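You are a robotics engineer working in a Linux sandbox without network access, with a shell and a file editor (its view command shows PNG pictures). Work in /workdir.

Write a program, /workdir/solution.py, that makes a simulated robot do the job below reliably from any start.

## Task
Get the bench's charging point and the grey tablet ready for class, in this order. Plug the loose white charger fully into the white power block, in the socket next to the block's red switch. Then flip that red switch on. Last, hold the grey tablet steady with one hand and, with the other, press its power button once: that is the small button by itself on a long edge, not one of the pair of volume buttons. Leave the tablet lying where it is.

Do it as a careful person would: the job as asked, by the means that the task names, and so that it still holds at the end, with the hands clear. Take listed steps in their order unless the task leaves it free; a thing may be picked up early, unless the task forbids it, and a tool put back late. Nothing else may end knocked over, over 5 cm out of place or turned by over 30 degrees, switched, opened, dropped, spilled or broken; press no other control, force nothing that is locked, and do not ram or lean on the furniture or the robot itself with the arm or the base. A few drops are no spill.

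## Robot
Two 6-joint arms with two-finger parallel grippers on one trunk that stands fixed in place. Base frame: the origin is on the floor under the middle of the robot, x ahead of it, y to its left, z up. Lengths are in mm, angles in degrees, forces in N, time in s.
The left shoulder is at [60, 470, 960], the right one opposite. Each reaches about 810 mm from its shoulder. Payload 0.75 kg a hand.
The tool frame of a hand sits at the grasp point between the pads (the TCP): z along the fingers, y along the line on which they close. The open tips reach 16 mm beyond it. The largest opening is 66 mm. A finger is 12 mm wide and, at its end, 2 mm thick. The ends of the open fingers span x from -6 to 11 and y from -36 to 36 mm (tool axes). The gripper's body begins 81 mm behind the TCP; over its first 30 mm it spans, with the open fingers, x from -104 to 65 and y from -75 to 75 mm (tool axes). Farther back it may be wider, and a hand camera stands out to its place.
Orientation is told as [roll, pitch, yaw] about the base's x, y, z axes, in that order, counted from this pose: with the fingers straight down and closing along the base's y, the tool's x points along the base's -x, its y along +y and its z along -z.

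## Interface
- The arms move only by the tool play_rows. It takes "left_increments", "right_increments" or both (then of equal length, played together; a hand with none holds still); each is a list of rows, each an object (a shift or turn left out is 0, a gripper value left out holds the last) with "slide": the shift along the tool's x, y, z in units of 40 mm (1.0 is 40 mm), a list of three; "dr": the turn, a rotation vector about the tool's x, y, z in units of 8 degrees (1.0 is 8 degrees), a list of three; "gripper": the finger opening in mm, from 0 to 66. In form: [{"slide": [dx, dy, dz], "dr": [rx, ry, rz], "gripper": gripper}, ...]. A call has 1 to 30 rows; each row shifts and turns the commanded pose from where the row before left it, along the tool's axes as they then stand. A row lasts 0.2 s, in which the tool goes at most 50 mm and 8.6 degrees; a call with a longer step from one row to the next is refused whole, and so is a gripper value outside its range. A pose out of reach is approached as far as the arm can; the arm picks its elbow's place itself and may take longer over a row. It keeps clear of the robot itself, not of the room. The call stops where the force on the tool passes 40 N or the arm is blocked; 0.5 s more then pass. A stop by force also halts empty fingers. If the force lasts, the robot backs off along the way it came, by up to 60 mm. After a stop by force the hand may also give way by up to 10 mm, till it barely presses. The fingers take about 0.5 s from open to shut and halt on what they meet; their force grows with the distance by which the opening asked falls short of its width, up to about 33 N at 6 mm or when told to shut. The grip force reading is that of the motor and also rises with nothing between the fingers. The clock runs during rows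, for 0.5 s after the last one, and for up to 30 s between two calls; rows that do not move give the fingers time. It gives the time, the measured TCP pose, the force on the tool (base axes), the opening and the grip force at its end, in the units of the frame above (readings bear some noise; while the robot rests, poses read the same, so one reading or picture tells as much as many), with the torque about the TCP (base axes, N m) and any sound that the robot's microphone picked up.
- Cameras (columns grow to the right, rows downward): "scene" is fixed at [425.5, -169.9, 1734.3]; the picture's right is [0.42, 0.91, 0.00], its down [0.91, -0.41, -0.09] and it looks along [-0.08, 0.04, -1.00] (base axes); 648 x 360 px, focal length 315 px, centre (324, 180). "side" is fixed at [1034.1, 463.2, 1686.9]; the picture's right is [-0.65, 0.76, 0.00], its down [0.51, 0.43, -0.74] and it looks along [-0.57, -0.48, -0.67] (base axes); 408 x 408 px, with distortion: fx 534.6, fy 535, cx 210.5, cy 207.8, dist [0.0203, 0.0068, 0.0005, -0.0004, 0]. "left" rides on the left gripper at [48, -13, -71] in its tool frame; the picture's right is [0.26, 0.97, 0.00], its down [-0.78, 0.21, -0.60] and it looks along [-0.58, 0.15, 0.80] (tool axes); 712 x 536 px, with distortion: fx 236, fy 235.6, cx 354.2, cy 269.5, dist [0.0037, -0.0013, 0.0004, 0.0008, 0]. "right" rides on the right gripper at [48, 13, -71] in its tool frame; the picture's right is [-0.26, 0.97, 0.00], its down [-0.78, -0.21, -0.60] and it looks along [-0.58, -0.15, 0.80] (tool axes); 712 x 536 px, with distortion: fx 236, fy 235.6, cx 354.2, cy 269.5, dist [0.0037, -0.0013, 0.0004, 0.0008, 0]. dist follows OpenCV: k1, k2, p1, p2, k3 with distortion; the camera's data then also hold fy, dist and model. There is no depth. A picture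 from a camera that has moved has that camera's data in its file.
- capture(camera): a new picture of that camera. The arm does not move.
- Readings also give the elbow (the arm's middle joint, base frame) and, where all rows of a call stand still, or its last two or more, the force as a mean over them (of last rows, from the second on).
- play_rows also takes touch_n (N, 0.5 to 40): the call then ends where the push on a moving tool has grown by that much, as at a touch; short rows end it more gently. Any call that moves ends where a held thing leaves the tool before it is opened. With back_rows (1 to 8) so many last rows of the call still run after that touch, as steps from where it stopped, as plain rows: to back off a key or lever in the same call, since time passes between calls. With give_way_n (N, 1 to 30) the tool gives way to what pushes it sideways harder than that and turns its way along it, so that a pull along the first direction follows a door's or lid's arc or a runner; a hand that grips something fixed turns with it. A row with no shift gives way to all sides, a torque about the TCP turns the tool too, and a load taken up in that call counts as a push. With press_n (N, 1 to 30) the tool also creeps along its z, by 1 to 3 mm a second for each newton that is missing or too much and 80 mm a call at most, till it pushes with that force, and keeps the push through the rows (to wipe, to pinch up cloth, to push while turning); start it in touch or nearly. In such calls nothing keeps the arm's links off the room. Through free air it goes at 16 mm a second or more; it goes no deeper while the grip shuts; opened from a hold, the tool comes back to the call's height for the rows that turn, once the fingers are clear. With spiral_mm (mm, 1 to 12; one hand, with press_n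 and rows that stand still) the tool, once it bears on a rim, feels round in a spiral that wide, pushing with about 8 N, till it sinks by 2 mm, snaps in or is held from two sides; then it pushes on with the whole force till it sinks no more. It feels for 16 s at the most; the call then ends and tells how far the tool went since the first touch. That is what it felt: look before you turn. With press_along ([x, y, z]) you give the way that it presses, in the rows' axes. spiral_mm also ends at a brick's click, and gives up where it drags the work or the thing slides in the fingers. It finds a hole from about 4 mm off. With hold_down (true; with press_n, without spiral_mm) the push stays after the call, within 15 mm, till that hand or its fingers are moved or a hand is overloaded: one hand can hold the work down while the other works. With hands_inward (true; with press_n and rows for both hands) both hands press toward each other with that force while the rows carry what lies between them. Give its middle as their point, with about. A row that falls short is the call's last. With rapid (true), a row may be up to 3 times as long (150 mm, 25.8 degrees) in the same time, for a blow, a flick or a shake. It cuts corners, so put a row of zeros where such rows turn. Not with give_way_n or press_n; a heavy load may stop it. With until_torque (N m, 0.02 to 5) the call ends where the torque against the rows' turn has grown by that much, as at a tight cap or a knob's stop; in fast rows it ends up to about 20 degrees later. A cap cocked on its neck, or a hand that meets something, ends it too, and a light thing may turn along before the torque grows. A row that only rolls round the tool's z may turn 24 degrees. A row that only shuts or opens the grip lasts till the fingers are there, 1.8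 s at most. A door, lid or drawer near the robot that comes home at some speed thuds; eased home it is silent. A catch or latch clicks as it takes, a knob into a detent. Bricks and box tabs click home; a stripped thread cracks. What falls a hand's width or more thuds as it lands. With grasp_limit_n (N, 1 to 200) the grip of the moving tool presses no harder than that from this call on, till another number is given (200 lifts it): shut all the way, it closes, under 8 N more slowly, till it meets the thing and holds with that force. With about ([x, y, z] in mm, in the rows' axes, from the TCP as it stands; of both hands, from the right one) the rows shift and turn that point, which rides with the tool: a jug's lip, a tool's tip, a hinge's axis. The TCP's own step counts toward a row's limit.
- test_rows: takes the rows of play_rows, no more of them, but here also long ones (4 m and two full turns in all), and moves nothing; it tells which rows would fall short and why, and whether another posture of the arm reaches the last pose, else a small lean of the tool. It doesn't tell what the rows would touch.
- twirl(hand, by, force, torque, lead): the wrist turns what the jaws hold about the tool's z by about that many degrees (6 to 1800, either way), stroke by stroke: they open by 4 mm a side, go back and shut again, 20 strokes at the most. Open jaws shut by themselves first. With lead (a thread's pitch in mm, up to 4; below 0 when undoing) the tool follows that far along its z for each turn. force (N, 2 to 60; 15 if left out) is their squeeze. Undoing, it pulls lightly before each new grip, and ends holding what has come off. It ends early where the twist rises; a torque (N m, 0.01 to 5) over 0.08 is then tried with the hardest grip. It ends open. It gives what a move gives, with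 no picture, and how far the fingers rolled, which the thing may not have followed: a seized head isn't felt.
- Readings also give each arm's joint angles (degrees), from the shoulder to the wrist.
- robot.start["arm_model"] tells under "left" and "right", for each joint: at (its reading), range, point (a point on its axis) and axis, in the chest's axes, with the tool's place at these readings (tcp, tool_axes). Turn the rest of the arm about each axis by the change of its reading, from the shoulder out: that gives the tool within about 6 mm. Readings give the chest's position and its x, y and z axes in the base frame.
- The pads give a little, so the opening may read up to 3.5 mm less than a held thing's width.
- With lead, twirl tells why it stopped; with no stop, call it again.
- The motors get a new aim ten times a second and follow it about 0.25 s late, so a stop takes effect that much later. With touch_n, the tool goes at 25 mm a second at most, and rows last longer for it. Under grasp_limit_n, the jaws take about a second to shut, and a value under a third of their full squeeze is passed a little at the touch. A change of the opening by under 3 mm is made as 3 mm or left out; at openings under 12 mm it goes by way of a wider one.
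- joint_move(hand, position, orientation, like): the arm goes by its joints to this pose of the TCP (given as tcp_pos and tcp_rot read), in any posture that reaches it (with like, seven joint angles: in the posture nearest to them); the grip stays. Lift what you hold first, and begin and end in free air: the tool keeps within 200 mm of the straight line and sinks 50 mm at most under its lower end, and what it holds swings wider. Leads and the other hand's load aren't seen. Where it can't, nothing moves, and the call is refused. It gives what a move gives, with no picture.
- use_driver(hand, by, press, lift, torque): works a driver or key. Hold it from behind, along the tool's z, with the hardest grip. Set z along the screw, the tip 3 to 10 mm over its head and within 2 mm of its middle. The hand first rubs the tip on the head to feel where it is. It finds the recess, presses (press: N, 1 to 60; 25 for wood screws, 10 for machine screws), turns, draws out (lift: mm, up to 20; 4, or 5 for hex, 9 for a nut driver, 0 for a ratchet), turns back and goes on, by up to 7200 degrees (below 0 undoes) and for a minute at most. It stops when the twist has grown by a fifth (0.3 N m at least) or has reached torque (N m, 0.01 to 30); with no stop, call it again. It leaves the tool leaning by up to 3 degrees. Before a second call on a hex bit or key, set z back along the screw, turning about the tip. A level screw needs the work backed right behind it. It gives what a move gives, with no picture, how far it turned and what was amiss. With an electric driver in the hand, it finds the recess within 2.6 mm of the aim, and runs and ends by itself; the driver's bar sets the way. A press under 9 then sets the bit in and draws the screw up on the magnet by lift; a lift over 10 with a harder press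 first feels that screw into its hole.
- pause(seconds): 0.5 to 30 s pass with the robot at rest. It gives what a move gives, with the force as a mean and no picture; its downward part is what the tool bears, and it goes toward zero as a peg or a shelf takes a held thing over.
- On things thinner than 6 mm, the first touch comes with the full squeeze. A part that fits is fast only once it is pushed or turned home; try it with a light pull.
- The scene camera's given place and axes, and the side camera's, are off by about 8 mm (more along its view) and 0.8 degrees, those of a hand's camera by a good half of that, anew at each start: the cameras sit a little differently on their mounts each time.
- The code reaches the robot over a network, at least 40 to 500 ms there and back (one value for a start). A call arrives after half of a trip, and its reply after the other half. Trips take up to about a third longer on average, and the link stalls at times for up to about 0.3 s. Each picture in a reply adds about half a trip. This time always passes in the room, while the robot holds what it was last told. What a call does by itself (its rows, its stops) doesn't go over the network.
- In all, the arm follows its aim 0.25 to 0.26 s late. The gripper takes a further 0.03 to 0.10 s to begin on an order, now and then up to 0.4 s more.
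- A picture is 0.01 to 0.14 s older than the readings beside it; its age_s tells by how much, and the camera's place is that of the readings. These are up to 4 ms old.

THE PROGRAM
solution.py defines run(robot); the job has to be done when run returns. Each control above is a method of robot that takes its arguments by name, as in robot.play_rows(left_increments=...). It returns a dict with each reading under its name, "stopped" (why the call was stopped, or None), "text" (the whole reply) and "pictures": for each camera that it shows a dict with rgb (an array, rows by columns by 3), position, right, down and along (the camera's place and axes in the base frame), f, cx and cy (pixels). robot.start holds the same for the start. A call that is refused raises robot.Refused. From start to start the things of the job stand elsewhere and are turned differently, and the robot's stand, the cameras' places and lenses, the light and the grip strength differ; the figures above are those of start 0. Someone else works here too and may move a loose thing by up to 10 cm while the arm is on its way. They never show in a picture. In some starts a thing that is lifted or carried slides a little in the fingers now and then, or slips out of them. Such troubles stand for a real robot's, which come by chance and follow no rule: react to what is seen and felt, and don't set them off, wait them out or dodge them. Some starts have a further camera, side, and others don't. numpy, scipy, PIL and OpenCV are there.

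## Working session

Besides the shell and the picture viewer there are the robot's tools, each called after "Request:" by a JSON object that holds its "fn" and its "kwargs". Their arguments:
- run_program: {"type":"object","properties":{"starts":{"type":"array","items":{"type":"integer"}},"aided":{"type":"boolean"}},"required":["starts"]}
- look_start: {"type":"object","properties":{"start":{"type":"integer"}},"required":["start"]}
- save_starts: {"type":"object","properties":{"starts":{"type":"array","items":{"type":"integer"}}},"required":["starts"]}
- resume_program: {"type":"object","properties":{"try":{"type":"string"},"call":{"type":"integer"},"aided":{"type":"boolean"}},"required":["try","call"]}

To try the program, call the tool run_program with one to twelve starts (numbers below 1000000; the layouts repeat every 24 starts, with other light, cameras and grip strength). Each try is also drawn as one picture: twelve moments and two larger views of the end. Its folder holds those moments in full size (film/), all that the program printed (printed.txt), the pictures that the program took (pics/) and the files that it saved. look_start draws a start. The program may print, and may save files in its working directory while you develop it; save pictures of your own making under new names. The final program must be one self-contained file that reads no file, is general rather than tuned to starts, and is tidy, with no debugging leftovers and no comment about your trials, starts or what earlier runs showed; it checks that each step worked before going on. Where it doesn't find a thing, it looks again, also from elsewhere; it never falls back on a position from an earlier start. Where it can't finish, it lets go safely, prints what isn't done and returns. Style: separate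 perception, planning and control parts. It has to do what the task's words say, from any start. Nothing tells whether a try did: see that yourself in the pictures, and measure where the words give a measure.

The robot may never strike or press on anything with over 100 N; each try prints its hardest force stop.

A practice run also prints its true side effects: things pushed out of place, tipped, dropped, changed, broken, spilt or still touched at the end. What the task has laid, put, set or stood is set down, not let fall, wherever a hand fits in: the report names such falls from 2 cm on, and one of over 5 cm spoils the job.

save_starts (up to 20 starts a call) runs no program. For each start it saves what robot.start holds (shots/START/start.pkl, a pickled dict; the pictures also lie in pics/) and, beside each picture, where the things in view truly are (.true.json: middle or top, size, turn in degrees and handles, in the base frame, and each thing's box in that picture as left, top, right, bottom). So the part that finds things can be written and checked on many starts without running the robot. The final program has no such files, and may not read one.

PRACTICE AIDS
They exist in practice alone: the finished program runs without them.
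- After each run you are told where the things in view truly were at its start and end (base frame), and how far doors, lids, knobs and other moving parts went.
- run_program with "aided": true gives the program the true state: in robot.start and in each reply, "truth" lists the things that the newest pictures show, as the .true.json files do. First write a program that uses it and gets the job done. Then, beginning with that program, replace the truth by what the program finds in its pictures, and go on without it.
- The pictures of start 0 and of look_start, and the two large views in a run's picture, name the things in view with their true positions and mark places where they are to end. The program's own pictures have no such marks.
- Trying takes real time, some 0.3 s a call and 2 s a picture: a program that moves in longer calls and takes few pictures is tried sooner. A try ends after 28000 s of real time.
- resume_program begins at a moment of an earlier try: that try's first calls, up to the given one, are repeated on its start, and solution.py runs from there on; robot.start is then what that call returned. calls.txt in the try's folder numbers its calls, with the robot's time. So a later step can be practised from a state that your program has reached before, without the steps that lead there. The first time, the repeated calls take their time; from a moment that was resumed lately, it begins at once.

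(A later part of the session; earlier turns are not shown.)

```bash
cd /workdir; cat src/a_geometry.py src/b_view.py src/c_models.py
```

```text
"""Plug in the charger, switch the power block on, and press the grey tablet's power button.

The file has four parts: geometry, perception, planning and control; the job's steps come last.
Poses are 4x4 matrices in the base frame, lengths are in mm and angles in degrees.
"""
from collections import namedtuple
from contextlib import suppress
from itertools import chain, product, zip_longest
from operator import itemgetter

import cv2
import numpy as np
from scipy.ndimage import label as label_runs, median_filter
from scipy.spatial import ConvexHull
from scipy.spatial.transform import Rotation

# ======================================================================================
# Geometry
# ======================================================================================

X, Y, Z = np.eye(3)
FINGERS_DOWN = np.diag([-1.0, 1.0, -1.0])
inv = np.linalg.inv
norm = np.linalg.norm


def unit(v):
    v = np.asarray(v, float)
    return v / np.maximum(norm(v, axis=-1, keepdims=True), 1e-9)


def frame(position=(0, 0, 0), rotation=np.eye(3)):
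    pose = np.eye(4)
    pose[:3, :3], pose[:3, 3] = rotation, position
    return pose


def turn(axis, degrees):
    return Rotation.from_rotvec(np.asarray(axis) * degrees, degrees=True).as_matrix()


def place(pose, points):
    return np.asarray(points, float) @ pose[:3, :3].T + pose[:3, 3]


def shifted(pose, shift):
    return frame(pose[:3, 3] + shift, pose[:3, :3])


def nudged(pose, step):
    """The pose moved by a step (shift, rotation vector) along and about its own axes."""
    return pose @ frame(step[:3], turn(step[3:], 1.0))


def step_between(start, end):
    """The step that `nudged` needs to get from one pose to the other."""
    change = inv(start) @ end
    return np.r_[change[:3, 3], Rotation.from_matrix(change[:3, :3]).as_rotvec(degrees=True)]


def gap(a, b):
    """Distance and angle between two poses."""
    step = step_between(a, b)
    return norm(step[:3]), norm(step[3:])


def heading(direction):
    return np.degrees(np.arctan2(direction[1], direction[0]))


def levelled(pose):
    return frame(pose[:3, 3], turn(Z, heading(pose[:3, 0])))


def aligned(pose, direction, most=90.0):
    """The pose turned until its nearest axis lies along a direction, if that takes no more than an angle."""
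    axis = pose[:3, np.abs(direction @ pose[:3, :3]).argmax()]
    twist = np.cross(axis * np.sign(axis @ direction), direction)
    angle = np.degrees(np.arcsin(norm(twist)))
    return frame(pose[:3, 3], turn(unit(twist), angle) @ pose[:3, :3]) if angle <= most else pose


def own_doubt(pose, doubt):
    """The doubt in a pose's place and turn, told in its own axes instead of the base's."""
    return np.sqrt(np.reshape(doubt, (2, 3)) ** 2 @ pose[:3, :3] ** 2).ravel()


# ======================================================================================
# Perception: pictures, and fitting a model's edges to them
# ======================================================================================

# An edge point has a place, a direction (the inside lies to its left), a look and a weight.
Edges = namedtuple("Edges", "point along look weight")
Fit = namedtuple("Fit", "pose support seen spread")

# Looks: how (lightness, warmth, redness) inside differ from outside, scaled to a clear edge.
DARKER, LIGHTER, REDDER, COOLER, ANY, LINE = range(6)
CONTRAST = np.array([[-5, 0, 0], [5, 0, 0], [0, 0, 6], [0, -8, 0], [8, 14, 0], [-25, 0, 0]], np.float32)


def joined(parts):
    return Edges(*(np.concatenate(column) for column in zip(*parts)))


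def segment(start, end, look, count, weight=1.0):
    start, end = np.asarray(start, float), np.asarray(end, float)
    share = (np.arange(count)[:, None] + 0.5) / count
    return Edges(start + share * (end - start), np.tile(unit(end - start), (count, 1)),
                 np.full(count, look), np.full(count, weight))


def circle(centre, radius, look, count, weight=1.0):
    angle = np.arange(count) * 2 * np.pi / count
    outward = np.c_[np.cos(angle), np.sin(angle), np.zeros(count)]
    return Edges(centre + radius * outward, np.cross(Z, outward), np.full(count, look), np.full(count, weight))


def only(edges, kept):
    return Edges(*(column[kept] for column in edges))


def corners(half):
    return np.array(list(product((-1, 1), repeat=3))) * half


def outline(centres, radius, eye, look, count, weight=1.0):
    """The outline of the convex body that equal balls span, as seen from a point."""
    ahead = unit(centres.mean(0) - eye)
    right = unit(np.cross(ahead, np.eye(3)[np.abs(ahead).argmin()]))
    down = np.cross(ahead, right)
    rays = unit(centres - eye)[:, None]
    sine = np.minimum(radius / norm(centres - eye, axis=1), 0.99)[:, None, None]
    angle = np.arange(32)[:, None] * np.pi / 16
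    sideways = unit(np.cross(rays, np.cos(angle) * right + np.sin(angle) * down))
    rim = (centres[:, None] + radius * (np.sqrt(1 - sine ** 2) * sideways - sine * rays) - eye).reshape(-1, 3)
    ring = ConvexHull(rim @ np.c_[right, -down] / np.maximum(rim @ ahead, 1.0)[:, None]).vertices
    rim = rim[np.r_[ring, ring[0]]]
    way = np.r_[0, np.cumsum(norm(np.diff(unit(rim), axis=0), axis=1))]
    stations = (np.arange(count) + 0.5) / count * way[-1]
    spread = np.c_[rim, np.ones(len(rim))] / norm(rim, axis=1)[:, None]
    blend = np.column_stack([np.interp(stations, way, column) for column in spread.T])
    along = unit(np.diff(rim, axis=0))[np.searchsorted(way, stations) - 1]
    return Edges(eye + blend[:, :3] / blend[:, 3:], along, np.full(count, look), np.full(count, weight))


def solid(points):
    """The faces of the convex body with these corners."""
    return np.unique(ConvexHull(points).equations.round(6), axis=0)


def hidden(points, eye, faces):
    """Which points lie in or behind a convex body."""
    slope = (points - eye) @ faces[:, :3].T
    crossing = -(faces[:, :3] @ eye + faces[:, 3]) / np.where(slope == 0, 1e-9, slope)
    return np.where(slope < 0, crossing, 0).max(-1) < np.minimum(np.where(slope >= 0, crossing, 1).min(-1), 1)


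class View:
    """A picture with its camera's pose and the convex bodies that block its sight."""

    def __init__(self, picture, pose=None, blockers=()):
        axes = np.column_stack([picture["right"], picture["down"], picture["along"]])
        self.pose = frame(picture["position"], Rotation.from_matrix(axes).as_matrix()) if pose is None else pose
        self.focal = np.array([picture["f"], picture.get("fy", picture["f"])])
        self.centre = np.array([picture["cx"], picture["cy"]]) - 0.5
        self.distortion = picture.get("dist", np.zeros(5))
        self.blockers = list(blockers)
        self.rgb = np.asarray(picture["rgb"])
        red, green, blue = np.log(self.rgb.astype(np.float32) + 12).transpose(2, 0, 1)
        self.channels = np.dstack([(red + green + blue) / 3, red - blue, red - green])
        self.blurred = {}

    @property
    def eye(self):
        return self.pose[:3, 3]

    def project(self, points):
        local = (points - self.eye) @ self.pose[:3, :3]
        depth = np.maximum(local[..., 2], 1e-3)
        x, y = local[..., 0] / depth, local[..., 1] / depth
        k1, k2, p1, p2, k3 = self.distortion
        r = np.minimum(x * x + y * y, 4.0)
        gain = 1 + r * (k1 + r * (k2 + r * k3))
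        bent = np.stack([x * gain + 2 * p1 * x * y + p2 * (r + 2 * x * x),
                         y * gain + 2 * p2 * x * y + p1 * (r + 2 * y * y)], -1)
        return np.clip(bent * self.focal + self.centre, -1e4, 1e4)

    def sees(self, points, border=3):
        """Which points are inside the picture with no blocker before them."""
        pixels = self.project(points)
        seen = ((pixels >= border) & (pixels < np.array(self.rgb.shape[1::-1]) - border)).all(-1)
        for faces in self.blockers:
            seen &= ~hidden(points, self.eye, faces)
        return seen

    def sample(self, pixels, blur=0.7):
        if blur not in self.blurred:
            self.blurred[blur] = cv2.GaussianBlur(self.channels, (0, 0), blur)
        grid = pixels.reshape(-1, *pixels.shape[-2:]).astype(np.float32)
        values = cv2.remap(self.blurred[blur], grid, None, cv2.INTER_LINEAR, borderMode=cv2.BORDER_REPLICATE)
        return values.reshape(*pixels.shape[:-1], 3)

    def outward(self, points, along):
        direction = unit(self.project(points + 0.1 * along) - self.project(points))
        return np.stack([-direction[..., 1], direction[..., 0]], -1)

    def edge_strength(self, pixels, outward, look, scale):
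        """How clearly each pixel (rows of edge points) shows its edge: 1 and more is clear."""
        blur, gain, line = 0.7 * scale, CONTRAST[look], look == LINE
        offset = outward * np.where(line, 2.0 * scale, 1.2 * scale)[:, None]
        inside, outside = self.sample(pixels - offset, blur), self.sample(pixels + offset, blur)
        step = (inside - outside) * gain
        strength = step.sum(-1)
        if (look == ANY).any():
            shading = (self.sample(pixels - 3 * offset, blur) - self.sample(pixels + 3 * offset, blur)) * gain
            size = np.sqrt((step * step).sum(-1)) + 1e-6
            sharp = np.clip(1.5 * size - 0.5 * (shading * step).sum(-1) / size, 0, size)
            strength = np.where(look == ANY, sharp, strength)
        if line.any():
            dip = ((self.sample(pixels, blur) - (inside + outside) / 2) * gain).sum(-1)
            strength = np.where(line, scale * (dip - 0.3 * np.abs(step[..., 0])), strength)
        return strength


def visible_edges(view, model, pose):
    edges = model(place(inv(pose), view.eye))
    return only(edges, view.sees(place(pose, edges.point)))


def edge_slopes(view, edges, prior, step):
    """The edges' pixels and normals at a step from the prior, and how they move with that step."""
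    pose = nudged(prior, step)
    points = place(pose, edges.point)
    pixels, outward = view.project(points), view.outward(points, edges.along @ pose[:3, :3].T)
    moved = view.project(np.array([place(nudged(prior, step + 0.01 * axis), edges.point) for axis in np.eye(6)]))
    return pixels, outward, ((moved - pixels) * outward).sum(-1).T / 0.01


def rate_steps(view, edges, outward, prior, steps, sigma, scale):
    """How well each step from the prior explains the picture, less a price for straying."""
    turns = Rotation.from_rotvec(steps[:, 3:], degrees=True).as_matrix()
    points = place(prior, edges.point @ turns.transpose(0, 2, 1) + steps[:, None, :3])
    strength = np.tanh(view.edge_strength(view.project(points), outward, edges.look, scale))
    return strength @ edges.weight / edges.weight.sum() - 0.004 * ((steps / sigma) ** 2).sum(1)


def search_steps(view, model, prior, sigma, scales):
    """Coarse-to-fine random search; gives a few distinct steps from the prior that explain many edges."""
    random = np.random.default_rng(0)
    steps = np.vstack([np.zeros(6), random.normal(size=(2499, 6)) * sigma * [1, 1, 1, 0.7, 0.7, 0.7]])
    leaders = steps[:1]
    for scale in scales:
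        edges = visible_edges(view, model, nudged(prior, leaders[0]))
        if len(edges.point) < 8:
            break
        _, outward, slopes = edge_slopes(view, edges, prior, leaders[0])
        steps = steps[np.argsort(-rate_steps(view, edges, outward, prior, steps, sigma, scale))]
        metric = slopes.T @ slopes / len(slopes) / scale ** 2
        leaders = []
        while len(leaders) < 16 and len(steps):
            leaders.append(steps[0])
            steps = steps[np.einsum("ni,ij,nj->n", steps - steps[0], metric, steps - steps[0]) > 0.4]
        leaders = np.array(leaders)
        shape = np.linalg.cholesky(inv(3 * metric + np.diag((0.6 * sigma) ** -2.0)))
        noise = random.normal(size=(60, len(leaders), 6)) @ shape.T * random.uniform(0.3, 1.5, (60, 1, 1))
        steps = np.vstack([leaders, (leaders + noise).reshape(-1, 6)])
    return leaders[:4]


def refine_step(view, model, prior, sigma, step):
    """Pull the model onto the nearest edges; gives the fit and its rating."""
    for reach in (4, 3, 2, 2, 1.5):
        edges = visible_edges(view, model, nudged(prior, step))
        if len(edges.point) < 8:
            return Fit(prior, 0.0, 0, sigma), -1.0
        pixels, outward, slopes = edge_slopes(view, edges, prior, step)
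        offsets = np.arange(-reach - 1, reach + 1.01, 0.2)
        strength = view.edge_strength(pixels + offsets[:, None, None] * outward, outward, edges.look, 1.0)
        peak = (strength[1:-1] >= strength[:-2]) & (strength[1:-1] >= strength[2:])
        merit = np.where(peak, np.tanh(strength[1:-1] / 2), 0) * np.exp(-(offsets[1:-1, None] / reach) ** 2)
        pick = merit.argmax(0) + 1
        miss = offsets[pick]
        clear = np.clip(strength[pick, np.arange(len(pick))] * 2 - 0.3, 0, 1) * (merit.max(0) > 0)
        change = np.zeros(6)
        for tolerance in (reach, reach / 2, reach / 3, reach / 3):
            weight = edges.weight * clear / (1 + ((miss - slopes @ change) / tolerance) ** 2) ** 2
            knowledge = slopes.T @ (slopes * weight[:, None]) + np.diag(sigma ** -2.0)
            change = np.linalg.solve(knowledge, slopes.T @ (weight * miss) - step / sigma ** 2)
        step = step + change
    support = float(clear * (np.abs(miss - slopes @ change) < 1.2) @ edges.weight / edges.weight.sum())
    fit = Fit(nudged(prior, step), support, len(miss), np.sqrt(np.diag(inv(knowledge))))
    return fit, support - 0.004 * ((step / sigma) ** 2).sum()


def fit_model(view, model, prior, sigma, scales=(5, 4, 3, 2, 1.5, 1.5)):
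    """The pose near the prior (sigma: its doubt, in its own axes) at which the model fits the view.

    The model gives its edges for an eye point in its own frame.
    """
    sigma = np.asarray(sigma, float)
    starts = [np.zeros(6), *search_steps(view, model, prior, sigma, scales)]
    return max((refine_step(view, model, prior, sigma, step) for step in starts), key=lambda pair: pair[1])[0]


# ======================================================================================
# Perception: the shapes of the things
# ======================================================================================

# Power block: the origin is on the face of the socket next to the switch, x leads away from the switch.
BLOCK_HEIGHT, BLOCK_MIDDLE, BLOCK_HALF = 51.0, np.array([10.0, 0.0, -25.0]), np.array([130.0, 48.0, 25.0])
SOCKET_PITCH, PLATE_HALF, RING_RADIUS, HOLE_RADIUS, PIN_OFFSET = 90.0, 41.0, 25.0, 2.6, 9.5
ROCKER_PIVOT, ROCKER_HALF, ROCKER_TILT = np.array([-80.0, 5.0, -9.0]), np.array([15.0, 10.0, 7.0]), 12.0

# Charger: the origin is the middle of its body, the pins point along -z and the lead along -x.
CHARGER_HALF, CHARGER_ROUNDING, PIN_LENGTH, PIN_RADIUS = np.array([22.0, 15.0, 22.0]), 4.0, 19.0, 2.0
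PIN_TIPS, LEAD_ROOT = np.array([0.0, 0.0, -CHARGER_HALF[2] - PIN_LENGTH]), np.array([-22.0, 0.0, 5.0])
SEATED_HEIGHT = 23.5
# The ways in which it can rest: on its pins, on its narrow side, on either broad side, and on its top.
WAYS_OF_RESTING = np.eye(3), turn(Y, 90), turn(X, 90), turn(X, -90), turn(X, 180)
STANDING, ON_NARROW, ON_BROAD, ON_OTHER_BROAD, ON_TOP = WAYS_OF_RESTING

# Tablet: the origin is the middle of its screen, x runs along its long edges. It rests on a hump in
# the middle of its back, on which it spins easily; a push near an edge tips it until the rim rests too.
TABLET_HALF, TABLET_ROUNDING, TABLET_HEIGHT, RIM_DEPTH = np.array([106.5, 69.0]), 8.5, 10.0, 7.2
SCREEN_HALF, BUTTON_HALF, BUTTON_DEPTH = np.array([97.0, 61.0]), np.array([7.0, 1.0, 1.2]), 3.0
HUMP_EDGE, TIPPING_ANGLE = np.array([0.0, 31.0, -TABLET_HEIGHT]), 4.4


def block_distance(block, points):
    return norm(np.maximum(np.abs(place(inv(block), points) - BLOCK_MIDDLE) - BLOCK_HALF, 0), axis=-1)


def underside(charger):
    """The height of the charger's lowest point."""
    return place(charger, [*corners(CHARGER_HALF), PIN_TIPS])[:, 2].min()


def resting(way, spot, yaw):
    """The charger's pose when it rests on a spot in one of its ways."""
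    charger = frame(rotation=turn(Z, yaw) @ way)
    return shifted(charger, spot - underside(charger) * Z)


def tipped(tablet, angle=TIPPING_ANGLE):
    """The tablet tipped toward its +y edge."""
    return tablet @ frame(HUMP_EDGE, turn(X, -angle)) @ frame(-HUMP_EDGE)


def rectangle(centre, half, look, spacing, inset=0.0, weight=1.0):
    """The four level edges round a centre, each shortened at both ends by the inset."""
    ring = centre + np.array([[-1, -1, 0], [1, -1, 0], [1, 1, 0], [-1, 1, 0]]) * np.r_[half, 0]
    parts = []
    for start, end in zip(ring, np.roll(ring, -1, 0)):
        trim = inset * unit(end - start)
        parts.append(segment(start + trim, end - trim, look, int(norm(end - start) / spacing), weight))
    return parts


def rocker_model(tilt):
    centres = place(frame(ROCKER_PIVOT, turn(Y, tilt)), corners(ROCKER_HALF - 1))

    def model(eye):
        edges = outline(centres, 1.0, eye, REDDER, 30)
        return only(edges, edges.point[:, 2] > ROCKER_PIVOT[2])
    return model


def block_model(tilt=-ROCKER_TILT):
    parts, rocker = [], rocker_model(tilt)
    for centre in (np.zeros(3), SOCKET_PITCH * X):
        parts.append(circle(centre, RING_RADIUS, LINE, 40))
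        parts += [circle(centre + side * PIN_OFFSET * Y, HOLE_RADIUS, DARKER, 10, 2.0) for side in (-1, 1)]
    return lambda eye: joined(parts + [rocker(eye)])


def charger_model(eye):
    parts = [outline(corners(CHARGER_HALF - CHARGER_ROUNDING), CHARGER_ROUNDING, eye, ANY, 120)]
    body = solid(corners(CHARGER_HALF - 0.5))
    for side in (-1, 1):
        centres = np.array([PIN_TIPS + PIN_RADIUS * Z, -CHARGER_HALF * Z]) + side * PIN_OFFSET * X
        pin = outline(centres, PIN_RADIUS, eye, ANY, 36, 1.5)
        parts.append(only(pin, ~hidden(pin.point, eye, body)))
    return joined(parts)


def tablet_model(eye):
    arc = circle(np.zeros(3), TABLET_ROUNDING - 1.5, ANY, 12).point
    core = corners(np.r_[TABLET_HALF - TABLET_ROUNDING, RIM_DEPTH / 2 - 1.5]) - RIM_DEPTH / 2 * Z
    rim = (core[:, None] + arc)[(core[:, None, :2] * arc[:, :2]).min(-1) > -1e-6]
    return joined(rectangle(np.zeros(3), SCREEN_HALF, DARKER, 6.0, 3.0) + [outline(rim, 1.5, eye, COOLER, 90, 0.7)])


def button_model(along):
    centres = np.array([along, -TABLET_HALF[1] - 0.6, -BUTTON_DEPTH]) + corners(BUTTON_HALF - 0.3)
    return lambda eye: outline(centres, 0.3, eye, LIGHTER, 30, 2.0)


def together(*models):
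    return lambda eye: joined([model(eye) for model in models])


# Finger: its outline from the tip back, in the tool's axes and for an opening of zero.
FINGER_TIP = np.array([[8.4, 0.3, 16.8], [-1.8, 0.15, 16.8]])
FINGER_SLOPES = np.array([[0.21, 0.415, -1.0], [-0.333, 0.084, -1.0]])


def finger_model(opening):
    parts = []
    for side in (1, -1):
        tip = FINGER_TIP + opening / 2 * Y
        ends = np.array([tip[0] + 40 * FINGER_SLOPES[0], tip[0], tip[1], tip[1] + 40 * FINGER_SLOPES[1]])
        ends = (ends * [1, side, 1])[::side]
        parts += [segment(a, b, DARKER, count) for a, b, count in zip(ends, ends[1:], (16, 5, 16))]
    edges = joined(parts)
    return lambda eye: edges


def finger_solids(tool, opening):
    """Bodies slightly larger than the two fingers."""
    points = [(x, y, 18.0) for x in (-3.5, 10.0) for y in (-0.5, 2.0)]
    points += [(x, y, -50.0) for x in (-26.0, 25.0) for y in (4.0, 32.0)]
    return [solid(place(tool, (np.array(points) + opening / 2 * Y) * [1, side, 1])) for side in (1, -1)]


def charger_solid(charger):
    return solid(place(charger, corners(CHARGER_HALF + 1.5)))
```

```bash
cd /workdir; cat src/d_find.py
```

```text
# ======================================================================================
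# Perception: spotting the things in a wide view
# ======================================================================================

BENCH = 705.0
BENCH_AREA = np.array([[140.0, -560.0], [860.0, 760.0]])
MAP_CELL = 2.5


class Map:
    """A view drawn onto a level plane: lightness, warmth and redness against those of the bench's wood."""

    def __init__(self, view, height):
        self.height = height
        x, y = (np.arange(low, high, MAP_CELL) for low, high in BENCH_AREA.T)
        points = np.dstack([*np.meshgrid(x, y), np.full((len(y), len(x)), height)])
        self.known = view.sees(points) & (unit(view.eye - points)[..., 2] > 0.45)
        colours = view.sample(view.project(points), 0.5)
        seen = colours[self.known] if self.known.any() else colours[0]
        low, high = np.percentile(seen[:, 1], [60, 90])
        self.light, self.warm, self.red = (colours - np.median(seen[(seen[:, 1] >= low) & (seen[:, 1] <= high)], 0)
                                           ).transpose(2, 0, 1)

    def turned(self, layer, yaw):
        """Running sums of the layer and of its known cells on a grid turned by the yaw, and the map onto it."""
        size = int(np.hypot(*layer.shape))
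        warp = cv2.getRotationMatrix2D((layer.shape[1] / 2, layer.shape[0] / 2), yaw, 1.0)
        warp[:, 2] += size / 2 - np.array(layer.shape[::-1]) / 2
        known = self.known.astype(np.float32)
        sums = cv2.integral(cv2.warpAffine(np.dstack([layer * known, known]), warp, (size, size)), sdepth=cv2.CV_32F)
        return sums, warp

    def spots(self, layer, inside, beside, yaws, floor, mask=None):
        """Level poses, best first, at which all inside boxes exceed all boxes beside them in a layer."""
        found = []
        rows, columns = np.nonzero(self.known if mask is None else mask & self.known)
        cells = np.c_[columns, rows, np.ones(len(rows))]
        for yaw in yaws if len(cells) else ():
            sums, warp = self.turned(layer, yaw)
            at = (cells @ warp.T).round().astype(int)

            def means(boxes):
                for box in boxes:
                    first, last = (np.clip(at + np.round(np.array(corner) / MAP_CELL).astype(int), 0, len(sums) - 1)
                                   for corner in (box[:2], box[2:]))
                    total = (sums[last[:, 1], last[:, 0]] + sums[first[:, 1], first[:, 0]]
                             - sums[last[:, 1], first[:, 0]] - sums[first[:, 1], last[:, 0]])
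                    yield total[:, 0] / np.maximum(total[:, 1], 1), total[:, 1] / np.maximum((last - first).prod(1), 1)

            within = [np.where(share > 0.4, mean, 0) for mean, share in means(inside)]
            around = [np.where(share > 0.3, mean, 0.3) for mean, share in means(beside)]
            score = (np.min(within, 0) + np.mean(within, 0) - np.max(around, 0) - np.mean(around, 0)) / 2
            found += [(score[i], yaw, *(BENCH_AREA[0] + MAP_CELL * cells[i, :2])) for i in np.argsort(-score)[:60]]
        poses = []
        for score, yaw, x, y in sorted(found, reverse=True):
            if score > floor and all(norm(pose[:2, 3] - [x, y]) > 60 for pose in poses):
                poses.append(frame([x, y, self.height], turn(Z, yaw)))
        return poses[:5]

    @property
    def bare(self):
        """How surely each cell shows no wood, from 0 to 1."""
        return np.clip(-self.warm / 0.3, 0, 1)

    @property
    def white(self):
        return self.bare * np.clip(0.7 + self.light / 0.3, 0, 1)


def free_room(view, points):
    """How far the bench is seen to be bare wood round each point."""
    top = Map(view, BENCH)
    room = cv2.distanceTransform(((top.bare < 0.3) & top.known).astype(np.uint8), cv2.DIST_L2, 5) * MAP_CELL
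    cells = np.clip((points[:, :2] - BENCH_AREA[0]) / MAP_CELL, 0, np.array(room.shape[::-1]) - 1).astype(int)
    return room[cells[:, 1], cells[:, 0]]


def margins(half_x, half_y, inner, outer):
    """The four boxes along the sides of a rectangle, between two distances from them."""
    return [(half_x + inner, -half_y, half_x + outer, half_y), (-half_x - outer, -half_y, -half_x - inner, half_y),
            (-half_x, half_y + inner, half_x, half_y + outer), (-half_x, -half_y - outer, half_x, -half_y - inner)]


def spot_block(view):
    """Poses of a long white block with a small red switch at one end."""
    top = Map(view, BENCH + BLOCK_HEIGHT)
    _, _, stats, centres = cv2.connectedComponentsWithStats((top.red > 0.4).astype(np.uint8))
    switch = np.zeros_like(top.known)
    for area, (column, row) in zip(stats[:, cv2.CC_STAT_AREA] * MAP_CELL ** 2, centres):
        if 200 < area < 1500:
            switch[round(row), round(column)] = True
    inside = [(-20, -35, 20, -18), (-20, 16, 20, 28), (45, -45, 190, -5), (45, -5, 190, 35)]
    beside = [(-20, -78, 190, -58), (-20, 48, 190, 68), (-100, -35, -60, 25)]
    found = top.spots(top.white, inside, beside, range(0, 360, 3), 0.15, switch)
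    return [pose @ frame(-ROCKER_PIVOT * [1, 1, 0]) for pose in found]


def spot_tablet(view):
    """Poses of a tablet that is neither of the wood's colour nor blue."""
    top = Map(view, BENCH + TABLET_HEIGHT)
    grey = top.bare * np.clip(1 + (top.warm + 0.65) / 0.1, -1, 1)
    every_other = np.zeros_like(top.known)
    every_other[::2, ::2] = grey[::2, ::2] > 0.3
    return top.spots(grey, margins(*TABLET_HALF - 4, -14, 0), margins(*TABLET_HALF, 5, 18), range(0, 180, 5), 0.2,
                     every_other)


def spot_charger(view):
    """Poses of a white lump of the charger's size."""
    top = Map(view, BENCH + 55)
    core = cv2.blur(top.white, (7, 7)) > 0.35
    inside = [(-18, -11, 0, 0), (0, -11, 18, 0), (-18, 0, 0, 11), (0, 0, 18, 11)]
    return top.spots(top.white, inside, margins(22, 15, 8, 18), range(0, 180, 15), 0.2, core)


# ======================================================================================
# Perception: measuring the things from near by
# ======================================================================================

def measure_block(view, rough):
    fit = fit_model(view, block_model(), rough, [10, 10, 8, 4, 4, 4])
    return fit if fit.support > 0.65 and fit.seen > 90 else None


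def measure_tablet(view, rough):
    fit = fit_model(view, tablet_model, rough, [10, 10, 6, 3, 3, 4])
    return fit if fit.support > 0.6 and fit.seen > 110 else None


def measure_charger(view, rough, floor, fallen):
    """Fit a standing or a fallen charger; the right way of resting explains most edges and meets the floor."""
    ways = (STANDING, ON_NARROW, ON_BROAD, ON_TOP) if fallen else (STANDING,)
    doubt = [14, 14, 4, 4, 4, 15] if fallen else [8, 8, 4, 1.5, 1.5, 15]
    guesses = [resting(way, np.r_[rough[:2, 3], floor], yaw) for way in ways
               for yaw in range(0, 180 if abs(way[2, 2]) > 0.5 else 360, 45)]
    fits = [fit_model(view, charger_model, guess, own_doubt(guess, doubt)) for guess in guesses]
    best = max(fits, key=lambda fit: (fit.support - 0.5) * fit.seen - 0.1 * (underside(fit.pose) - floor) ** 2)
    if best.support < 0.7 or best.seen < 90:
        return None
    twins = [best.pose, best.pose @ frame(rotation=turn(Z, 180))]
    return best._replace(pose=max(twins, key=lambda pose: lead_evidence(view, pose)))


def lead_evidence(view, charger):
    """How much paler than its sides the place is where the lead would leave the charger."""
    line = LEAD_ROOT - np.arange(4.0, 20.0)[:, None] * X
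    line = line[~hidden(line, place(inv(charger), view.eye), solid(corners(CHARGER_HALF)))]
    if len(line) < 3:
        return 0.1
    middle, left, right = (view.sample(view.project(place(charger, line + side * Y))) @ [1, -1, 0]
                           for side in (0, 8, -8))
    return float(np.mean(middle - np.maximum(left, right)) + np.mean(middle - (left + right) / 2))


def find_power_button(view, tablet):
    """Where along the tablet's -y edge a pale button sits by itself, or None."""
    along = np.arange(-95.0, 95.0)
    points = place(tablet, [[(x, -TABLET_HALF[1] - 0.3, z) for x in along] for z in np.arange(-6.0, -0.9, 0.5)])
    seen = view.sees(points).all(0)
    light = view.sample(view.project(points), 0.5)[..., 0]
    pale = cv2.blur(light - median_filter(light, (1, 61), mode="mirror"), (3, 3)).max(0) * seen
    marks, count = label_runs(pale > max(0.08, 0.45 * np.percentile(pale, 95)))
    runs = [along[marks == mark + 1] for mark in range(count)]
    buttons = np.array([run.mean() for run in runs if 7 <= len(run) <= 22])
    alone = [x for x in buttons if (np.abs(buttons - x) < 40).sum() == 1 and seen[np.abs(along - x) < 32].all()]
    return alone[0] if len(alone) == 1 and len(buttons) >= 3 else None


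def screen_is_lit(view, tablet):
    """A screen that is on has strong colours, one that is off is black or mirrors the room."""
    x, y = np.meshgrid(*(np.linspace(-0.9, 0.9, 24) * half for half in SCREEN_HALF))
    points = place(tablet, np.dstack([x, y, 0 * x]))
    points = points[view.sees(points)]
    coloured = view.sample(view.project(points))[:, 1] < -0.6
    note('  screen',len(points),round(coloured.mean(),2),np.percentile(view.sample(view.project(points))[:, 1],[10,50,90])) #D
    return coloured.sum() > max(0.3 * len(points), 10)
```

```bash
cd /workdir; cat src/m_plan.py src/p_control.py
```

```text
# ======================================================================================
# Planning
# ======================================================================================

class Kinematics:
    """One arm's joints, from the model that the robot hands over at the start."""

    JOINTS = [0, 1, 3, 4, 5, 6]

    def __init__(self, start, hand):
        model = start["arm_model"][hand]
        chest = frame(start["chest position"], np.array(start["chest axes"]).T)
        self.zero = np.array(model["at"])[self.JOINTS]
        self.limits = np.array(model["range"])[self.JOINTS]
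        self.points = place(chest, np.array(model["point"])[self.JOINTS])
        axes = unit(np.array(model["axis"])[self.JOINTS] @ chest[:3, :3].T)
        self.axes, self.crosses = axes, np.cross(np.eye(3), axes[:, None])
        self.tool = chest @ frame(model["tcp"], Rotation.from_matrix(np.array(model["tool_axes"]).T).as_matrix())
        self.shoulder = self.points[1]

    def links(self, joints):
        """For each joint, how far all that follows it has moved from its place at the start."""
        moved, links = np.eye(4), []
        for angle, cross, point in zip(np.radians(joints - self.zero), self.crosses, self.points):
            rotation = np.eye(3) + np.sin(angle) * cross + (1 - np.cos(angle)) * cross @ cross
            moved = moved @ frame(point - rotation @ point, rotation)
            links.append(moved)
        return np.array(links)

    def forward(self, joints):
        return self.links(joints)[-1] @ self.tool

    def solve(self, pose, joints):
        """The joint angles near the given ones that reach the pose, or None."""
        joints, lever = np.array(joints, float), 200.0
        for _ in range(40):
            links = self.links(joints)
            tool = links[-1] @ self.tool
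            twist = Rotation.from_matrix(pose[:3, :3] @ tool[:3, :3].T).as_rotvec()
            error = np.r_[pose[:3, 3] - tool[:3, 3], lever * twist]
            if norm(error) < 0.02:
                return joints
            axes = np.einsum("nij,nj->ni", links[:, :3, :3], self.axes)
            points = np.einsum("nij,nj->ni", links[:, :3, :3], self.points) + links[:, :3, 3]
            slopes = np.hstack([np.cross(axes, tool[:3, 3] - points), lever * axes]).T
            change = np.degrees(np.linalg.solve(slopes.T @ slopes + 9 * np.eye(6), slopes.T @ error))
            joints += change * min(1.0, 15.0 / np.abs(change).max())
        return None

    def margin(self, joints):
        """Degrees left to the nearest joint limit, a straight elbow or a straight wrist."""
        if joints is None:
            return -1.0
        return min((joints - self.limits[:, 0]).min(), (self.limits[:, 1] - joints).min(),
                   joints[2] - 16.0, joints[4] - 8.0)

    def posture(self, pose):
        """The joint angles at a pose, with the elbow up and the forearm not rolled over."""
        wrist = place(pose, [0, 0, -200.0]) - self.shoulder
        joints = np.array([heading(wrist) * np.sign(self.axes[0, 2]), 35.0, 75.0, 0.0, 70.0, 0.0])
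        twist = inv(self.forward(joints)) @ pose
        joints[5] = heading(twist[:3, 0]) * np.sign(self.axes[5] @ self.tool[:3, 2])
        joints = self.solve(pose, joints)
        if joints is not None:
            joints[5] = (joints[5] + 180) % 360 - 180
        return joints


class JointOffsets:
    """How far the joints truly stand from their readings, learnt from things that are seen to stand level."""

    def __init__(self, kinematics):
        self.kinematics = kinematics
        self.values = np.zeros(6)
        self.doubt = np.diag(np.array([1.0, 0.5, 0.8, 3.0, 2.0, 2.5]) ** 2)

    def learn(self, readings, relative, spread, height):
        """Take in the pose of a level thing relative to the tool, with its spread and its known height."""
        def miss(values):
            pose = self.kinematics.forward(readings + values) @ relative
            return np.r_[np.degrees(pose[2, :2]), pose[2, 3] - height]

        error = miss(self.values)
        slopes = np.column_stack([(miss(self.values + 0.01 * axis) - error) / 0.01 for axis in np.eye(6)])
        noise = np.diag((1.5 * spread[[4, 3, 2]]) ** 2 + np.array([0.5, 0.5, 5.0]) ** 2)
        gain = self.doubt @ slopes.T @ inv(slopes @ self.doubt @ slopes.T + noise)
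        self.values = self.values - gain @ error
        self.doubt = self.doubt - gain @ slopes @ self.doubt


def hand_axes(yaw, lean=0.0):
    """Fingers down and leaning toward the yaw direction, with the camera behind and below them."""
    return turn(Z, yaw) @ turn(Y, -lean) @ FINGERS_DOWN


def route(kinematics, joints, target, stride):
    """Joint angles, one set a row, that take the tool along a straight line to the target, or None."""
    start = kinematics.forward(joints)
    distance, angle = gap(start, target)
    goal = kinematics.solve(target, joints) if angle < 20 and distance < 120 else kinematics.posture(target)
    if goal is None:
        return None
    count = int(max(distance / stride, angle / 6.0, np.abs(goal - joints).max() / 7.0)) + 1
    path = []
    for share in np.arange(1, count + 1) / count:
        blend = joints + share * (goal - joints)
        pose = kinematics.forward(blend)
        pose[:3, 3] = start[:3, 3] + share * (target[:3, 3] - start[:3, 3])
        solved = kinematics.solve(pose, blend)
        path.append(solved if kinematics.margin(solved) > -4 and np.abs(solved - blend).max() < 45 else blend)
    return path


# The open hand's bulk in the tool's axes, as balls (middle and radius).
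HAND = np.array([(x, y, 16, 2) for x in (-6, 11) for y in (-36, 36)] + [(0, y, -50, 22) for y in (-48, 48)]
                + [(x, y, -96, 18) for x in (-25, 25) for y in (-62, 62)] + [(48, y, -71, 24) for y in (-13, 13)]
                + [(-80, y, -100, 30) for y in (-12, 12)] + [(0, 0, z, 50) for z in (-150, -200)], float)
# The same bulk, more roughly, for keeping the two hands apart.
HAND_BALLS = np.array([(-80.0, 0, -100, 32), (0, -50, -96, 34), (0, 0, -96, 34), (0, 50, -96, 34), (0, 0, -150, 45)])
OPEN = 66.0
PADS = np.array([3.3, 0.0, 10.0])
TIP_LOWER, TIP_UPPER = FINGER_TIP * [1, 0, 1]
STAND_FRONT, STAND_TOP = 185.0, 835.0


def hand_clearance(tool, floor, block=None):
    """How far the hand stays above a level, from the robot's stand and from the block."""
    points = place(tool, HAND[:, :3])
    to_stand = norm(np.maximum(points[:, ::2] - [STAND_FRONT, STAND_TOP], 0), axis=1)
    to_block = to_stand if block is None else block_distance(block, points)
    return (np.min([points[:, 2] - floor, to_stand, to_block], 0) - HAND[:, 3]).min()


def hand_gap(tool, other):
    centres, radii = HAND_BALLS[:, :3], HAND_BALLS[:, 3]
    return (norm(place(tool, centres)[:, None] - place(other, centres), axis=2) - radii - radii[:, None]).min()


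def with_point_at(axes, point, where):
    """The tool pose with these axes that brings a point of the hand to a place."""
    return frame(where - axes @ point, axes)


def backed(tool, distance, rise=0.0):
    return shifted(tool @ frame([0, 0, -distance]), rise * Z)


def best_of(options):
    """The plan with the highest merit among (merit, plan) pairs, or None."""
    return max(options, key=itemgetter(0), default=(0, None))[1]


def ease(kinematics, poses):
    """The smallest joint margin over some poses."""
    return min(kinematics.margin(kinematics.posture(pose)) for pose in poses)


def plan_view(kinematics, point, distance, yaw=None, lean=10.0):
    """A tool pose, as near to the wished yaw and lean as can be, whose camera sees a point from a distance."""
    outward = heading(point - kinematics.shoulder)
    options = []
    for swing, extra in product((0, -20, 20, -40, 40), (0, 10, 20, 30)):
        axes = hand_axes((outward if yaw is None else yaw) + swing, lean + extra)
        tool = with_point_at(axes, np.array([48.0, 0, -71]) + distance * unit([-0.16, 0, 1]), point)
        margin = ease(kinematics, [tool])
        if margin > 0 and hand_clearance(tool, BENCH + 80) > 15:
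            options.append((min(margin, 8) - 0.1 * (abs(swing) + extra), tool))
    return best_of(options)


def pivoting(start, end, point):
    """Poses from one to the other, between which a point of the hand keeps to a straight line."""
    twist = step_between(start, end)[3:]
    count = int(norm(twist) / 7) + 1
    return [with_point_at(start[:3, :3] @ turn(twist, share), point,
                          (1 - share) * place(start, point) + share * place(end, point))
            for share in np.arange(1, count + 1) / count]


def side_grasp(lean=40.0, skew=0.0):
    """The tool's pose on the charger, with the pads on its broad sides and the camera away from the lead."""
    return with_point_at(hand_axes(180 + skew, lean), PADS, -4 * Z)


def squared(hold):
    """The charger's pose in the hand once the pads lie flat on two of its faces."""
    return aligned(shifted(hold, -hold[1, 3] * Y), Y)


def entry_pose(block, yaw, sway):
    """The charger with its pins' tips at the holes, leaning toward the switch's end of the block."""
    return block @ frame(rotation=turn(Y, -sway) @ turn(Z, yaw)) @ frame(-PIN_TIPS)


def plan_sway(kinematics, block, yaw, tool, least=0.0):
    """The least lean of the held charger with which the arm has reach to spare at the socket, or None."""
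    for sway in np.arange(least, 10.1, 1.0):
        entry = entry_pose(block, yaw, sway) @ tool
        if ease(kinematics, [shifted(entry, -13 * Z), shifted(entry, 35 * Z)]) > 4.5:
            return sway
    return None


def rate_grasp(kinematics, block, tool):
    """How easily the hand gets to a pose and away again; below 0 where it cannot."""
    clearance = min(hand_clearance(pose, BENCH, block) for pose in (tool, backed(tool, 65, 15)))
    margin = ease(kinematics, [tool, backed(tool, 65, 15), backed(tool, 0, 70)]) if clearance > 6 else -1.0
    return min(margin, 8) + 0.4 * min(clearance, 20) if margin > 0 else -1.0


def plan_grasp(kinematics, block, charger):
    """The tool's pose on the standing charger with which to take it, or None."""
    options = []
    for lean, skew in product(range(-40, 45, 5), (0, -7, 7, -14, 14)):
        merit = rate_grasp(kinematics, block, charger @ side_grasp(lean, skew))
        if merit > 0:
            options.append((merit + 0.1 * lean - 0.3 * abs(skew), side_grasp(lean, skew)))
    return best_of(options)


def grasps_from_above(charger):
    """Tool poses on the charger however it lies, each with its skew; on the narrow sides they miss the lead."""
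    up = charger[2, :3]
    for across, lean, skew in product((Y, -Y, X, -X), range(-45, 46, 15), (0, -12, 12)):
        if abs(across @ up) < 0.5:
            along = turn(across, lean) @ unit(across * (across @ up) - up)
            spot = np.array([0, -7 * along[1], -9]) if across[0] else -4 * Z
            if across[1] or along[2] > -0.78:
                axes = turn(up, skew) @ np.column_stack([np.cross(across, along), across, along])
                yield with_point_at(axes, PADS, spot), abs(skew)


def free_spots(overview, block):
    """Places on the bench beyond the block's end, each with a merit for the room round it."""
    points = place(block, list(product((-230, -260, -290), (-15, 10, 35, 60), [0]))) * [1, 1, 0] + BENCH * Z
    return list(zip(0.3 * np.minimum(free_room(overview, points), 70), points))


def plan_rest(kinematics, spots, yaw, tool):
    """A pose in which the held charger can stand while the hand shifts its grasp, or None."""
    options = []
    for merit, spot in spots:
        rest = resting(STANDING, spot, yaw)
        margin = ease(kinematics, [rest @ tool, backed(rest @ tool, 0, 70), rest @ side_grasp()])
        if margin > 0:
            options.append((min(margin, 12) + merit, rest))
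    return best_of(options)


def transfers(kinematics, block, charger, rests):
    """The (grasp, rest) pairs, best first, that bring the charger to some resting poses, given with their merits."""
    grasps = [(rate_grasp(kinematics, block, charger @ grasp) - 0.3 * skew, grasp)
              for grasp, skew in grasps_from_above(charger)]
    options = []
    for wish, rest in rests:
        rated = [(taking, rate_grasp(kinematics, block, rest @ grasp), grasp) for taking, grasp in grasps
                 if taking > 0 and (rest @ grasp)[2, 2] < -0.6]
        options += sorted(((taking + putting + wish, grasp, rest) for taking, putting, grasp in rated if putting > 0),
                          key=itemgetter(0))[-1:]
    return [(grasp, rest) for _, grasp, rest in sorted(options, key=itemgetter(0), reverse=True)]


def plan_righting(kinematics, block, charger, spots, lead_yaw):
    """A grasp on a charger that lies badly and a better pose in which to put it down, or None.

    It is stood up where one grasp can do that, else laid so that the next one can, else just brought near.
    """
    spot = best_of((merit + 0.05 * norm(spot - kinematics.shoulder), spot) for merit, spot in spots)
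    standing, lying, any_way = ([(3 * np.cos(np.radians(swing)), resting(way, spot, lead_yaw + swing))
                                 for way, swing in product(ways, range(0, 360, 30))]
                                for ways in ([STANDING], [ON_NARROW, ON_BROAD, ON_OTHER_BROAD], WAYS_OF_RESTING))
    return (next(iter(transfers(kinematics, block, charger, standing)), None)
            or next((pair for pair in transfers(kinematics, block, charger, lying)
                     if transfers(kinematics, block, pair[1], standing)), None)
            or next(iter(transfers(kinematics, block, charger, any_way)), None))


def plan_poke(kinematics, point, tip, yaw, lean, swings=(0,), sways=(0, -8, 8, -16, 16), other_hand=None):
    """A tool pose that has a point of the fingertips at a place, with about this yaw and lean, or None."""
    options = []
    for extra, swing, sway in product((0, -4, 4, 8, 12), swings, sways):
        tool = with_point_at(turn(Z, yaw + swing) @ turn(X, sway) @ hand_axes(0, lean + extra), tip, point)
        room = 30.0 if other_hand is None else min(hand_gap(tool, other_hand), 30.0)
        margin = ease(kinematics, [tool, backed(tool, 0, 60)]) if room > 12 else -1.0
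        if margin > 0:
            merit = min(margin, 12) + 0.3 * room - 0.4 * abs(extra) - 0.15 * abs(sway) - 0.1 * abs(swing)
            options.append((merit, tool))
    return best_of(options)


# A press has the tool's pose at the button and its way for each mm inward (both in the tablet's axes),
# and the joints' turns for each mm.
Press = namedtuple("Press", "tool way turns")


def plan_stroke(kinematics, tool, inward):
    """The joints' turns that take the fingertips 1 mm inward, and the way that these then go.

    The wrist turns about as it will give under the push, so that the fingers do not skid. The shoulder
    and the elbow are left out, for their friction would make them bounce on a button.
    """
    joints = kinematics.posture(tool)
    tips = [[place(kinematics.forward(joints + side * axis), TIP_UPPER) for axis in np.eye(6)] for side in (0.5, -0.5)]
    slopes = np.subtract(*tips)
    turns = np.array([1.0, 0.0, 0.0, 0.7, 0.7, 0.0]) * (slopes @ inward)
    turns /= turns @ slopes @ inward
    return turns, turns @ slopes


def plan_press(kinematics, tablet, button, other_hand):
    """How to press a button on the tablet's -y edge with the shut fingers, as upright as can be, or None."""
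    spot = np.array([button + 0.7, -TABLET_HALF[1] - 1.5, -BUTTON_DEPTH - 1.6])
    for lean in range(7, 45, 3):
        options = []
        for sway in (0, 8, 16, 24):
            axes = levelled(tablet)[:3, :3] @ turn(X, lean) @ turn(Y, -sway) @ hand_axes(90)
            tool = with_point_at(axes, TIP_UPPER, place(tablet, spot))
            margin = ease(kinematics, [tool, backed(tool, 0, 60)])
            if margin > 4 and hand_gap(tool, other_hand) > 12:
                options.append((min(margin, 9) - 0.1 * sway, tool))
        tool = best_of(options)
        if tool is not None:
            turns, way = plan_stroke(kinematics, tool, tablet[:3, 1])
            note('  presser',lean,tool[:3,2],hand_gap(tool,other_hand),way,turns,kinematics.posture(tool)) #D
            return Press(inv(tablet) @ tool, way @ tablet[:3, :3], turns)
    return None


def plan_jab(distance):
    """Depths, one a row, that meet a button this far off too slowly to bounce, push it in and come back."""
    approach = np.linspace(0, distance + 1, int(distance / 1.1) + 2)[1:]
    return [*approach, *(distance + np.array([2.8, 5, 7, 7, 2])), 0, -1]


# ======================================================================================
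# Control
# ======================================================================================

class Trouble(Exception):
    """A step could not be done."""


class Slipped(Trouble):
    """The held thing has left the fingers."""


class Arm:
    """One arm with its gripper and camera."""

    # Friction lets each joint rest this far to either side of its command.
    PLAY = np.array([0.15, 1.2, 0.4, 0.3, 0.35, 0.3])
    # The slack that is left when a stop has set the command to the measured pose.
    SLACK_AFTER_STOP = np.array([0.0, 0.9, 0.0, 0.0, 0.0, 0.0])

    def __init__(self, robot, hand):
        self.robot, self.hand = robot, hand
        self.kinematics = Kinematics(robot.start, hand)
        self.offsets = JointOffsets(self.kinematics)
        self.slack, self.heard = np.zeros(6), []
        self.read(robot.start)
        self.stated_mount = self.mount = inv(self.pose) @ View(robot.start["pictures"][hand]).pose
        self.mount_support = 0.55

    def read(self, reply):
        self.reply = reply
        rotation = Rotation.from_euler("xyz", reply[self.hand + "_tcp_rot"], degrees=True).as_matrix()
        rough = np.array(reply[self.hand + "_joint angles"])[Kinematics.JOINTS]
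        exact = self.kinematics.solve(frame(reply[self.hand + "_tcp_pos"], rotation @ FINGERS_DOWN), rough)
        self.joints = rough if exact is None else exact
        self.force = np.array(reply[self.hand + "_ft_force"])
        self.opening = reply[self.hand + "_width"]
        self.listen(reply)

    def listen(self, reply):
        self.heard += [sound.strip() for sound in (reply.get("heard") or "").split(",") if sound]

    @property
    def pose(self):
        """Where the tool truly is, as far as is known."""
        return self.kinematics.forward(self.joints + self.offsets.values)

    def play(self, rows, **options):
        """Play any number of rows; gives the reason of a stop, or None."""
        for first in range(0, len(rows), 30):
            self.read(self.robot.play_rows(**{self.hand + "_increments": rows[first:first + 30]}, **options))
            if self.reply["stopped"]:
                self.slack = self.SLACK_AFTER_STOP
                if "left the tool" in self.reply["stopped"]:
                    raise Slipped("the held thing left the fingers")
                break
        return self.reply["stopped"]

    @staticmethod
    def rows_through(poses):
        rows = []
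        for start, end in zip(poses, poses[1:]):
            step = step_between(start, end)
            count = int(max(norm(step[:3]) / 45.0, norm(step[3:]) / 8.0)) + 1
            for done in range(count):
                slide = turn(step[3:], -done / count) @ step[:3]
                rows.append({"slide": (slide / count / 40).tolist(), "dr": (step[3:] / count / 8).tolist()})
        return rows

    def follow(self, path, **options):
        """Play a path of joint readings, with the commands leading each joint by its friction."""
        slack = self.slack
        aims = [self.joints + slack]
        for before, after in zip([self.joints] + path, path):
            needed = np.clip(slack + 8 * (after - before), -self.PLAY, self.PLAY)
            if len(path) > 1 and np.abs(needed - slack).max() > 0.8:
                aims.append(before + needed)
            slack = needed
            aims.append(after + slack)
        limits = self.kinematics.limits
        aims = np.clip(aims, limits[:, 0] + 1, limits[:, 1] - 1)
        stopped = self.play(self.rows_through([self.kinematics.forward(aim) for aim in aims]), **options)
        if not stopped:
            self.slack = np.clip(aims[-1] - self.joints, -self.PLAY, self.PLAY)
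        return stopped

    def path_through(self, targets, stride):
        path = [self.joints + self.offsets.values]
        for target in targets:
            stretch = route(self.kinematics, path[-1], target, stride)
            if stretch is None:
                raise Trouble(f"the {self.hand} hand cannot reach {target[:3, 3].round()}")
            path += stretch
        return [joints - self.offsets.values for joints in path[1:]]

    def move(self, *targets, stride=35.0, within=None):
        """Go through some poses; with a tolerance, correct until the readings are that near to the last.

        Gives false where the arm was stopped on its way.
        """
        for _ in range(4):
            if self.follow(self.path_through(targets, stride)):
                return False
            targets = targets[-1:]
            distance, angle = gap(self.pose, targets[0])
            if within is None or (distance < within and angle < max(within, 0.8)):
                break
        return True

    def reach(self, target, **options):
        """Go to a pose through free air, where friction in a stretched arm may still trip a stop."""
        if not any(self.move(target, **options) for _ in range(3)):
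            raise Trouble(f"the {self.hand} arm is blocked")

    def rise(self, height):
        """Go straight up until the tool is at least this high, drawing in where the reach is short."""
        inward = unit((self.kinematics.shoulder - self.pose[:3, 3]) * [1, 1, 0])
        lift = height - self.pose[2, 3]
        for draw in (0, 15, 30, 60) if lift > 3 else ():
            target = shifted(self.pose, lift * Z + draw * inward)
            if draw == 60 or ease(self.kinematics, [target]) > 0:
                return self.reach(target, stride=25.0)

    def travel(self, target, height=BENCH + 130, within=None):
        """Go to a pose, passing over the things on the bench."""
        self.rise(height)
        above = shifted(target, max(height - target[2, 3], 0) * Z)
        if above[2, 3] > target[2, 3] + 3:
            self.reach(above)
        self.reach(target, within=within)

    def bear_down(self, force, seconds, shift=np.zeros(3), wrist=0.65, **options):
        """Creep down until the tool pushes with a force; the first second also shifts it.

        The shoulder and the wrist give, so the command has to swing about both, or the tool would skid.
        """
        axes, lever = self.pose[:3, :3], self.pose[:3, 3] - self.kinematics.shoulder
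        direction = unit(unit(np.cross(np.cross(Z, lever), lever)) + wrist * (axes[2, 2] * axes[:, 2] - Z))
        aim = self.path_through([shifted(self.pose, 5 * direction)], 35.0)[-1]
        slack = np.clip(8 * (aim - self.joints), -self.PLAY, self.PLAY)
        rows = [{"slide": (shift @ axes / 200).tolist()}] * 5 + [{}] * round(seconds * 5 - 5)
        stopped = self.play(rows, press_n=force, press_along=(direction @ axes).tolist(), **options)
        if not stopped:
            self.slack = slack
        return stopped

    def ease_off(self):
        self.bear_down(1.0, 2.4)

    def push_until_snap(self, rocks):
        """Push down, rocking the tool by these shifts until a snap is heard, then a little longer."""
        for shift in [np.zeros(3), *rocks]:
            where=self.pose[:3,3] #D
            stopped = self.bear_down(22.0, 3.0, shift)
            say(self,'push %s moved %s'%(shift,self.pose[:3,3]-where)) #D
            if stopped:
                return
            if "snap" in self.heard:
                break
        if not self.bear_down(22.0, 1.4):
            self.ease_off()

    def tap(self, start, shift, stride, dwell=1):
        """Push in from a pose and come straight back; gives the sounds heard."""
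        self.heard = []
        deepest = shifted(start, shift)
        if self.follow(self.path_through([deepest] * (1 + dwell) + [start], stride)):
            self.move(start, stride=stride)
        return self.heard

    def relax(self):
        """Take the lead out of the commands, so that the joints neither creep nor jump on."""
        if not self.play(self.rows_through([self.kinematics.forward(self.joints + lead) for lead in (self.slack, 0)])):
            self.slack = np.zeros(6)

    def jab(self, turns, steps):
        """Turn the relaxed joints by these multiples of some angles, one a row."""
        return self.play(self.rows_through([self.kinematics.forward(self.joints + step * turns) for step in (0, *steps)]))

    def grip(self, opening):
        if abs(opening - self.opening) > 1:
            self.play([{"gripper": float(opening)}, {}])

    def look(self, calibrate=False):
        """A picture from the hand; with calibrate, the open fingers in it tell where the camera really sits."""
        reply = self.robot.capture(camera=self.hand)
        self.listen(reply)
        view = View(reply["pictures"][self.hand], self.stated_mount)
        if calibrate and self.opening > OPEN - 1 and self.mount_support < 0.9:
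            fit = fit_model(view, finger_model(self.opening), np.eye(4), [4, 4, 5, 0.4, 0.4, 0.4])
            if fit.support > self.mount_support:
                self.mount, self.mount_support = inv(fit.pose) @ self.stated_mount, fit.support
        view.pose, view.blockers = self.pose @ self.mount, finger_solids(self.pose, self.opening)
        return view

    def learn(self, fit, height):
        """Better the joint offsets from a thing just seen standing level; gives its corrected pose."""
        relative = inv(self.pose) @ fit.pose
        self.offsets.learn(self.joints, relative, fit.spread, height)
        return self.pose @ relative

    def park(self):
        """Go to the arm's own side, out of the fixed cameras' sight of the bench."""
        self.travel(frame([330, 0.85 * self.kinematics.shoulder[1], BENCH + 270], hand_axes(0)))
```

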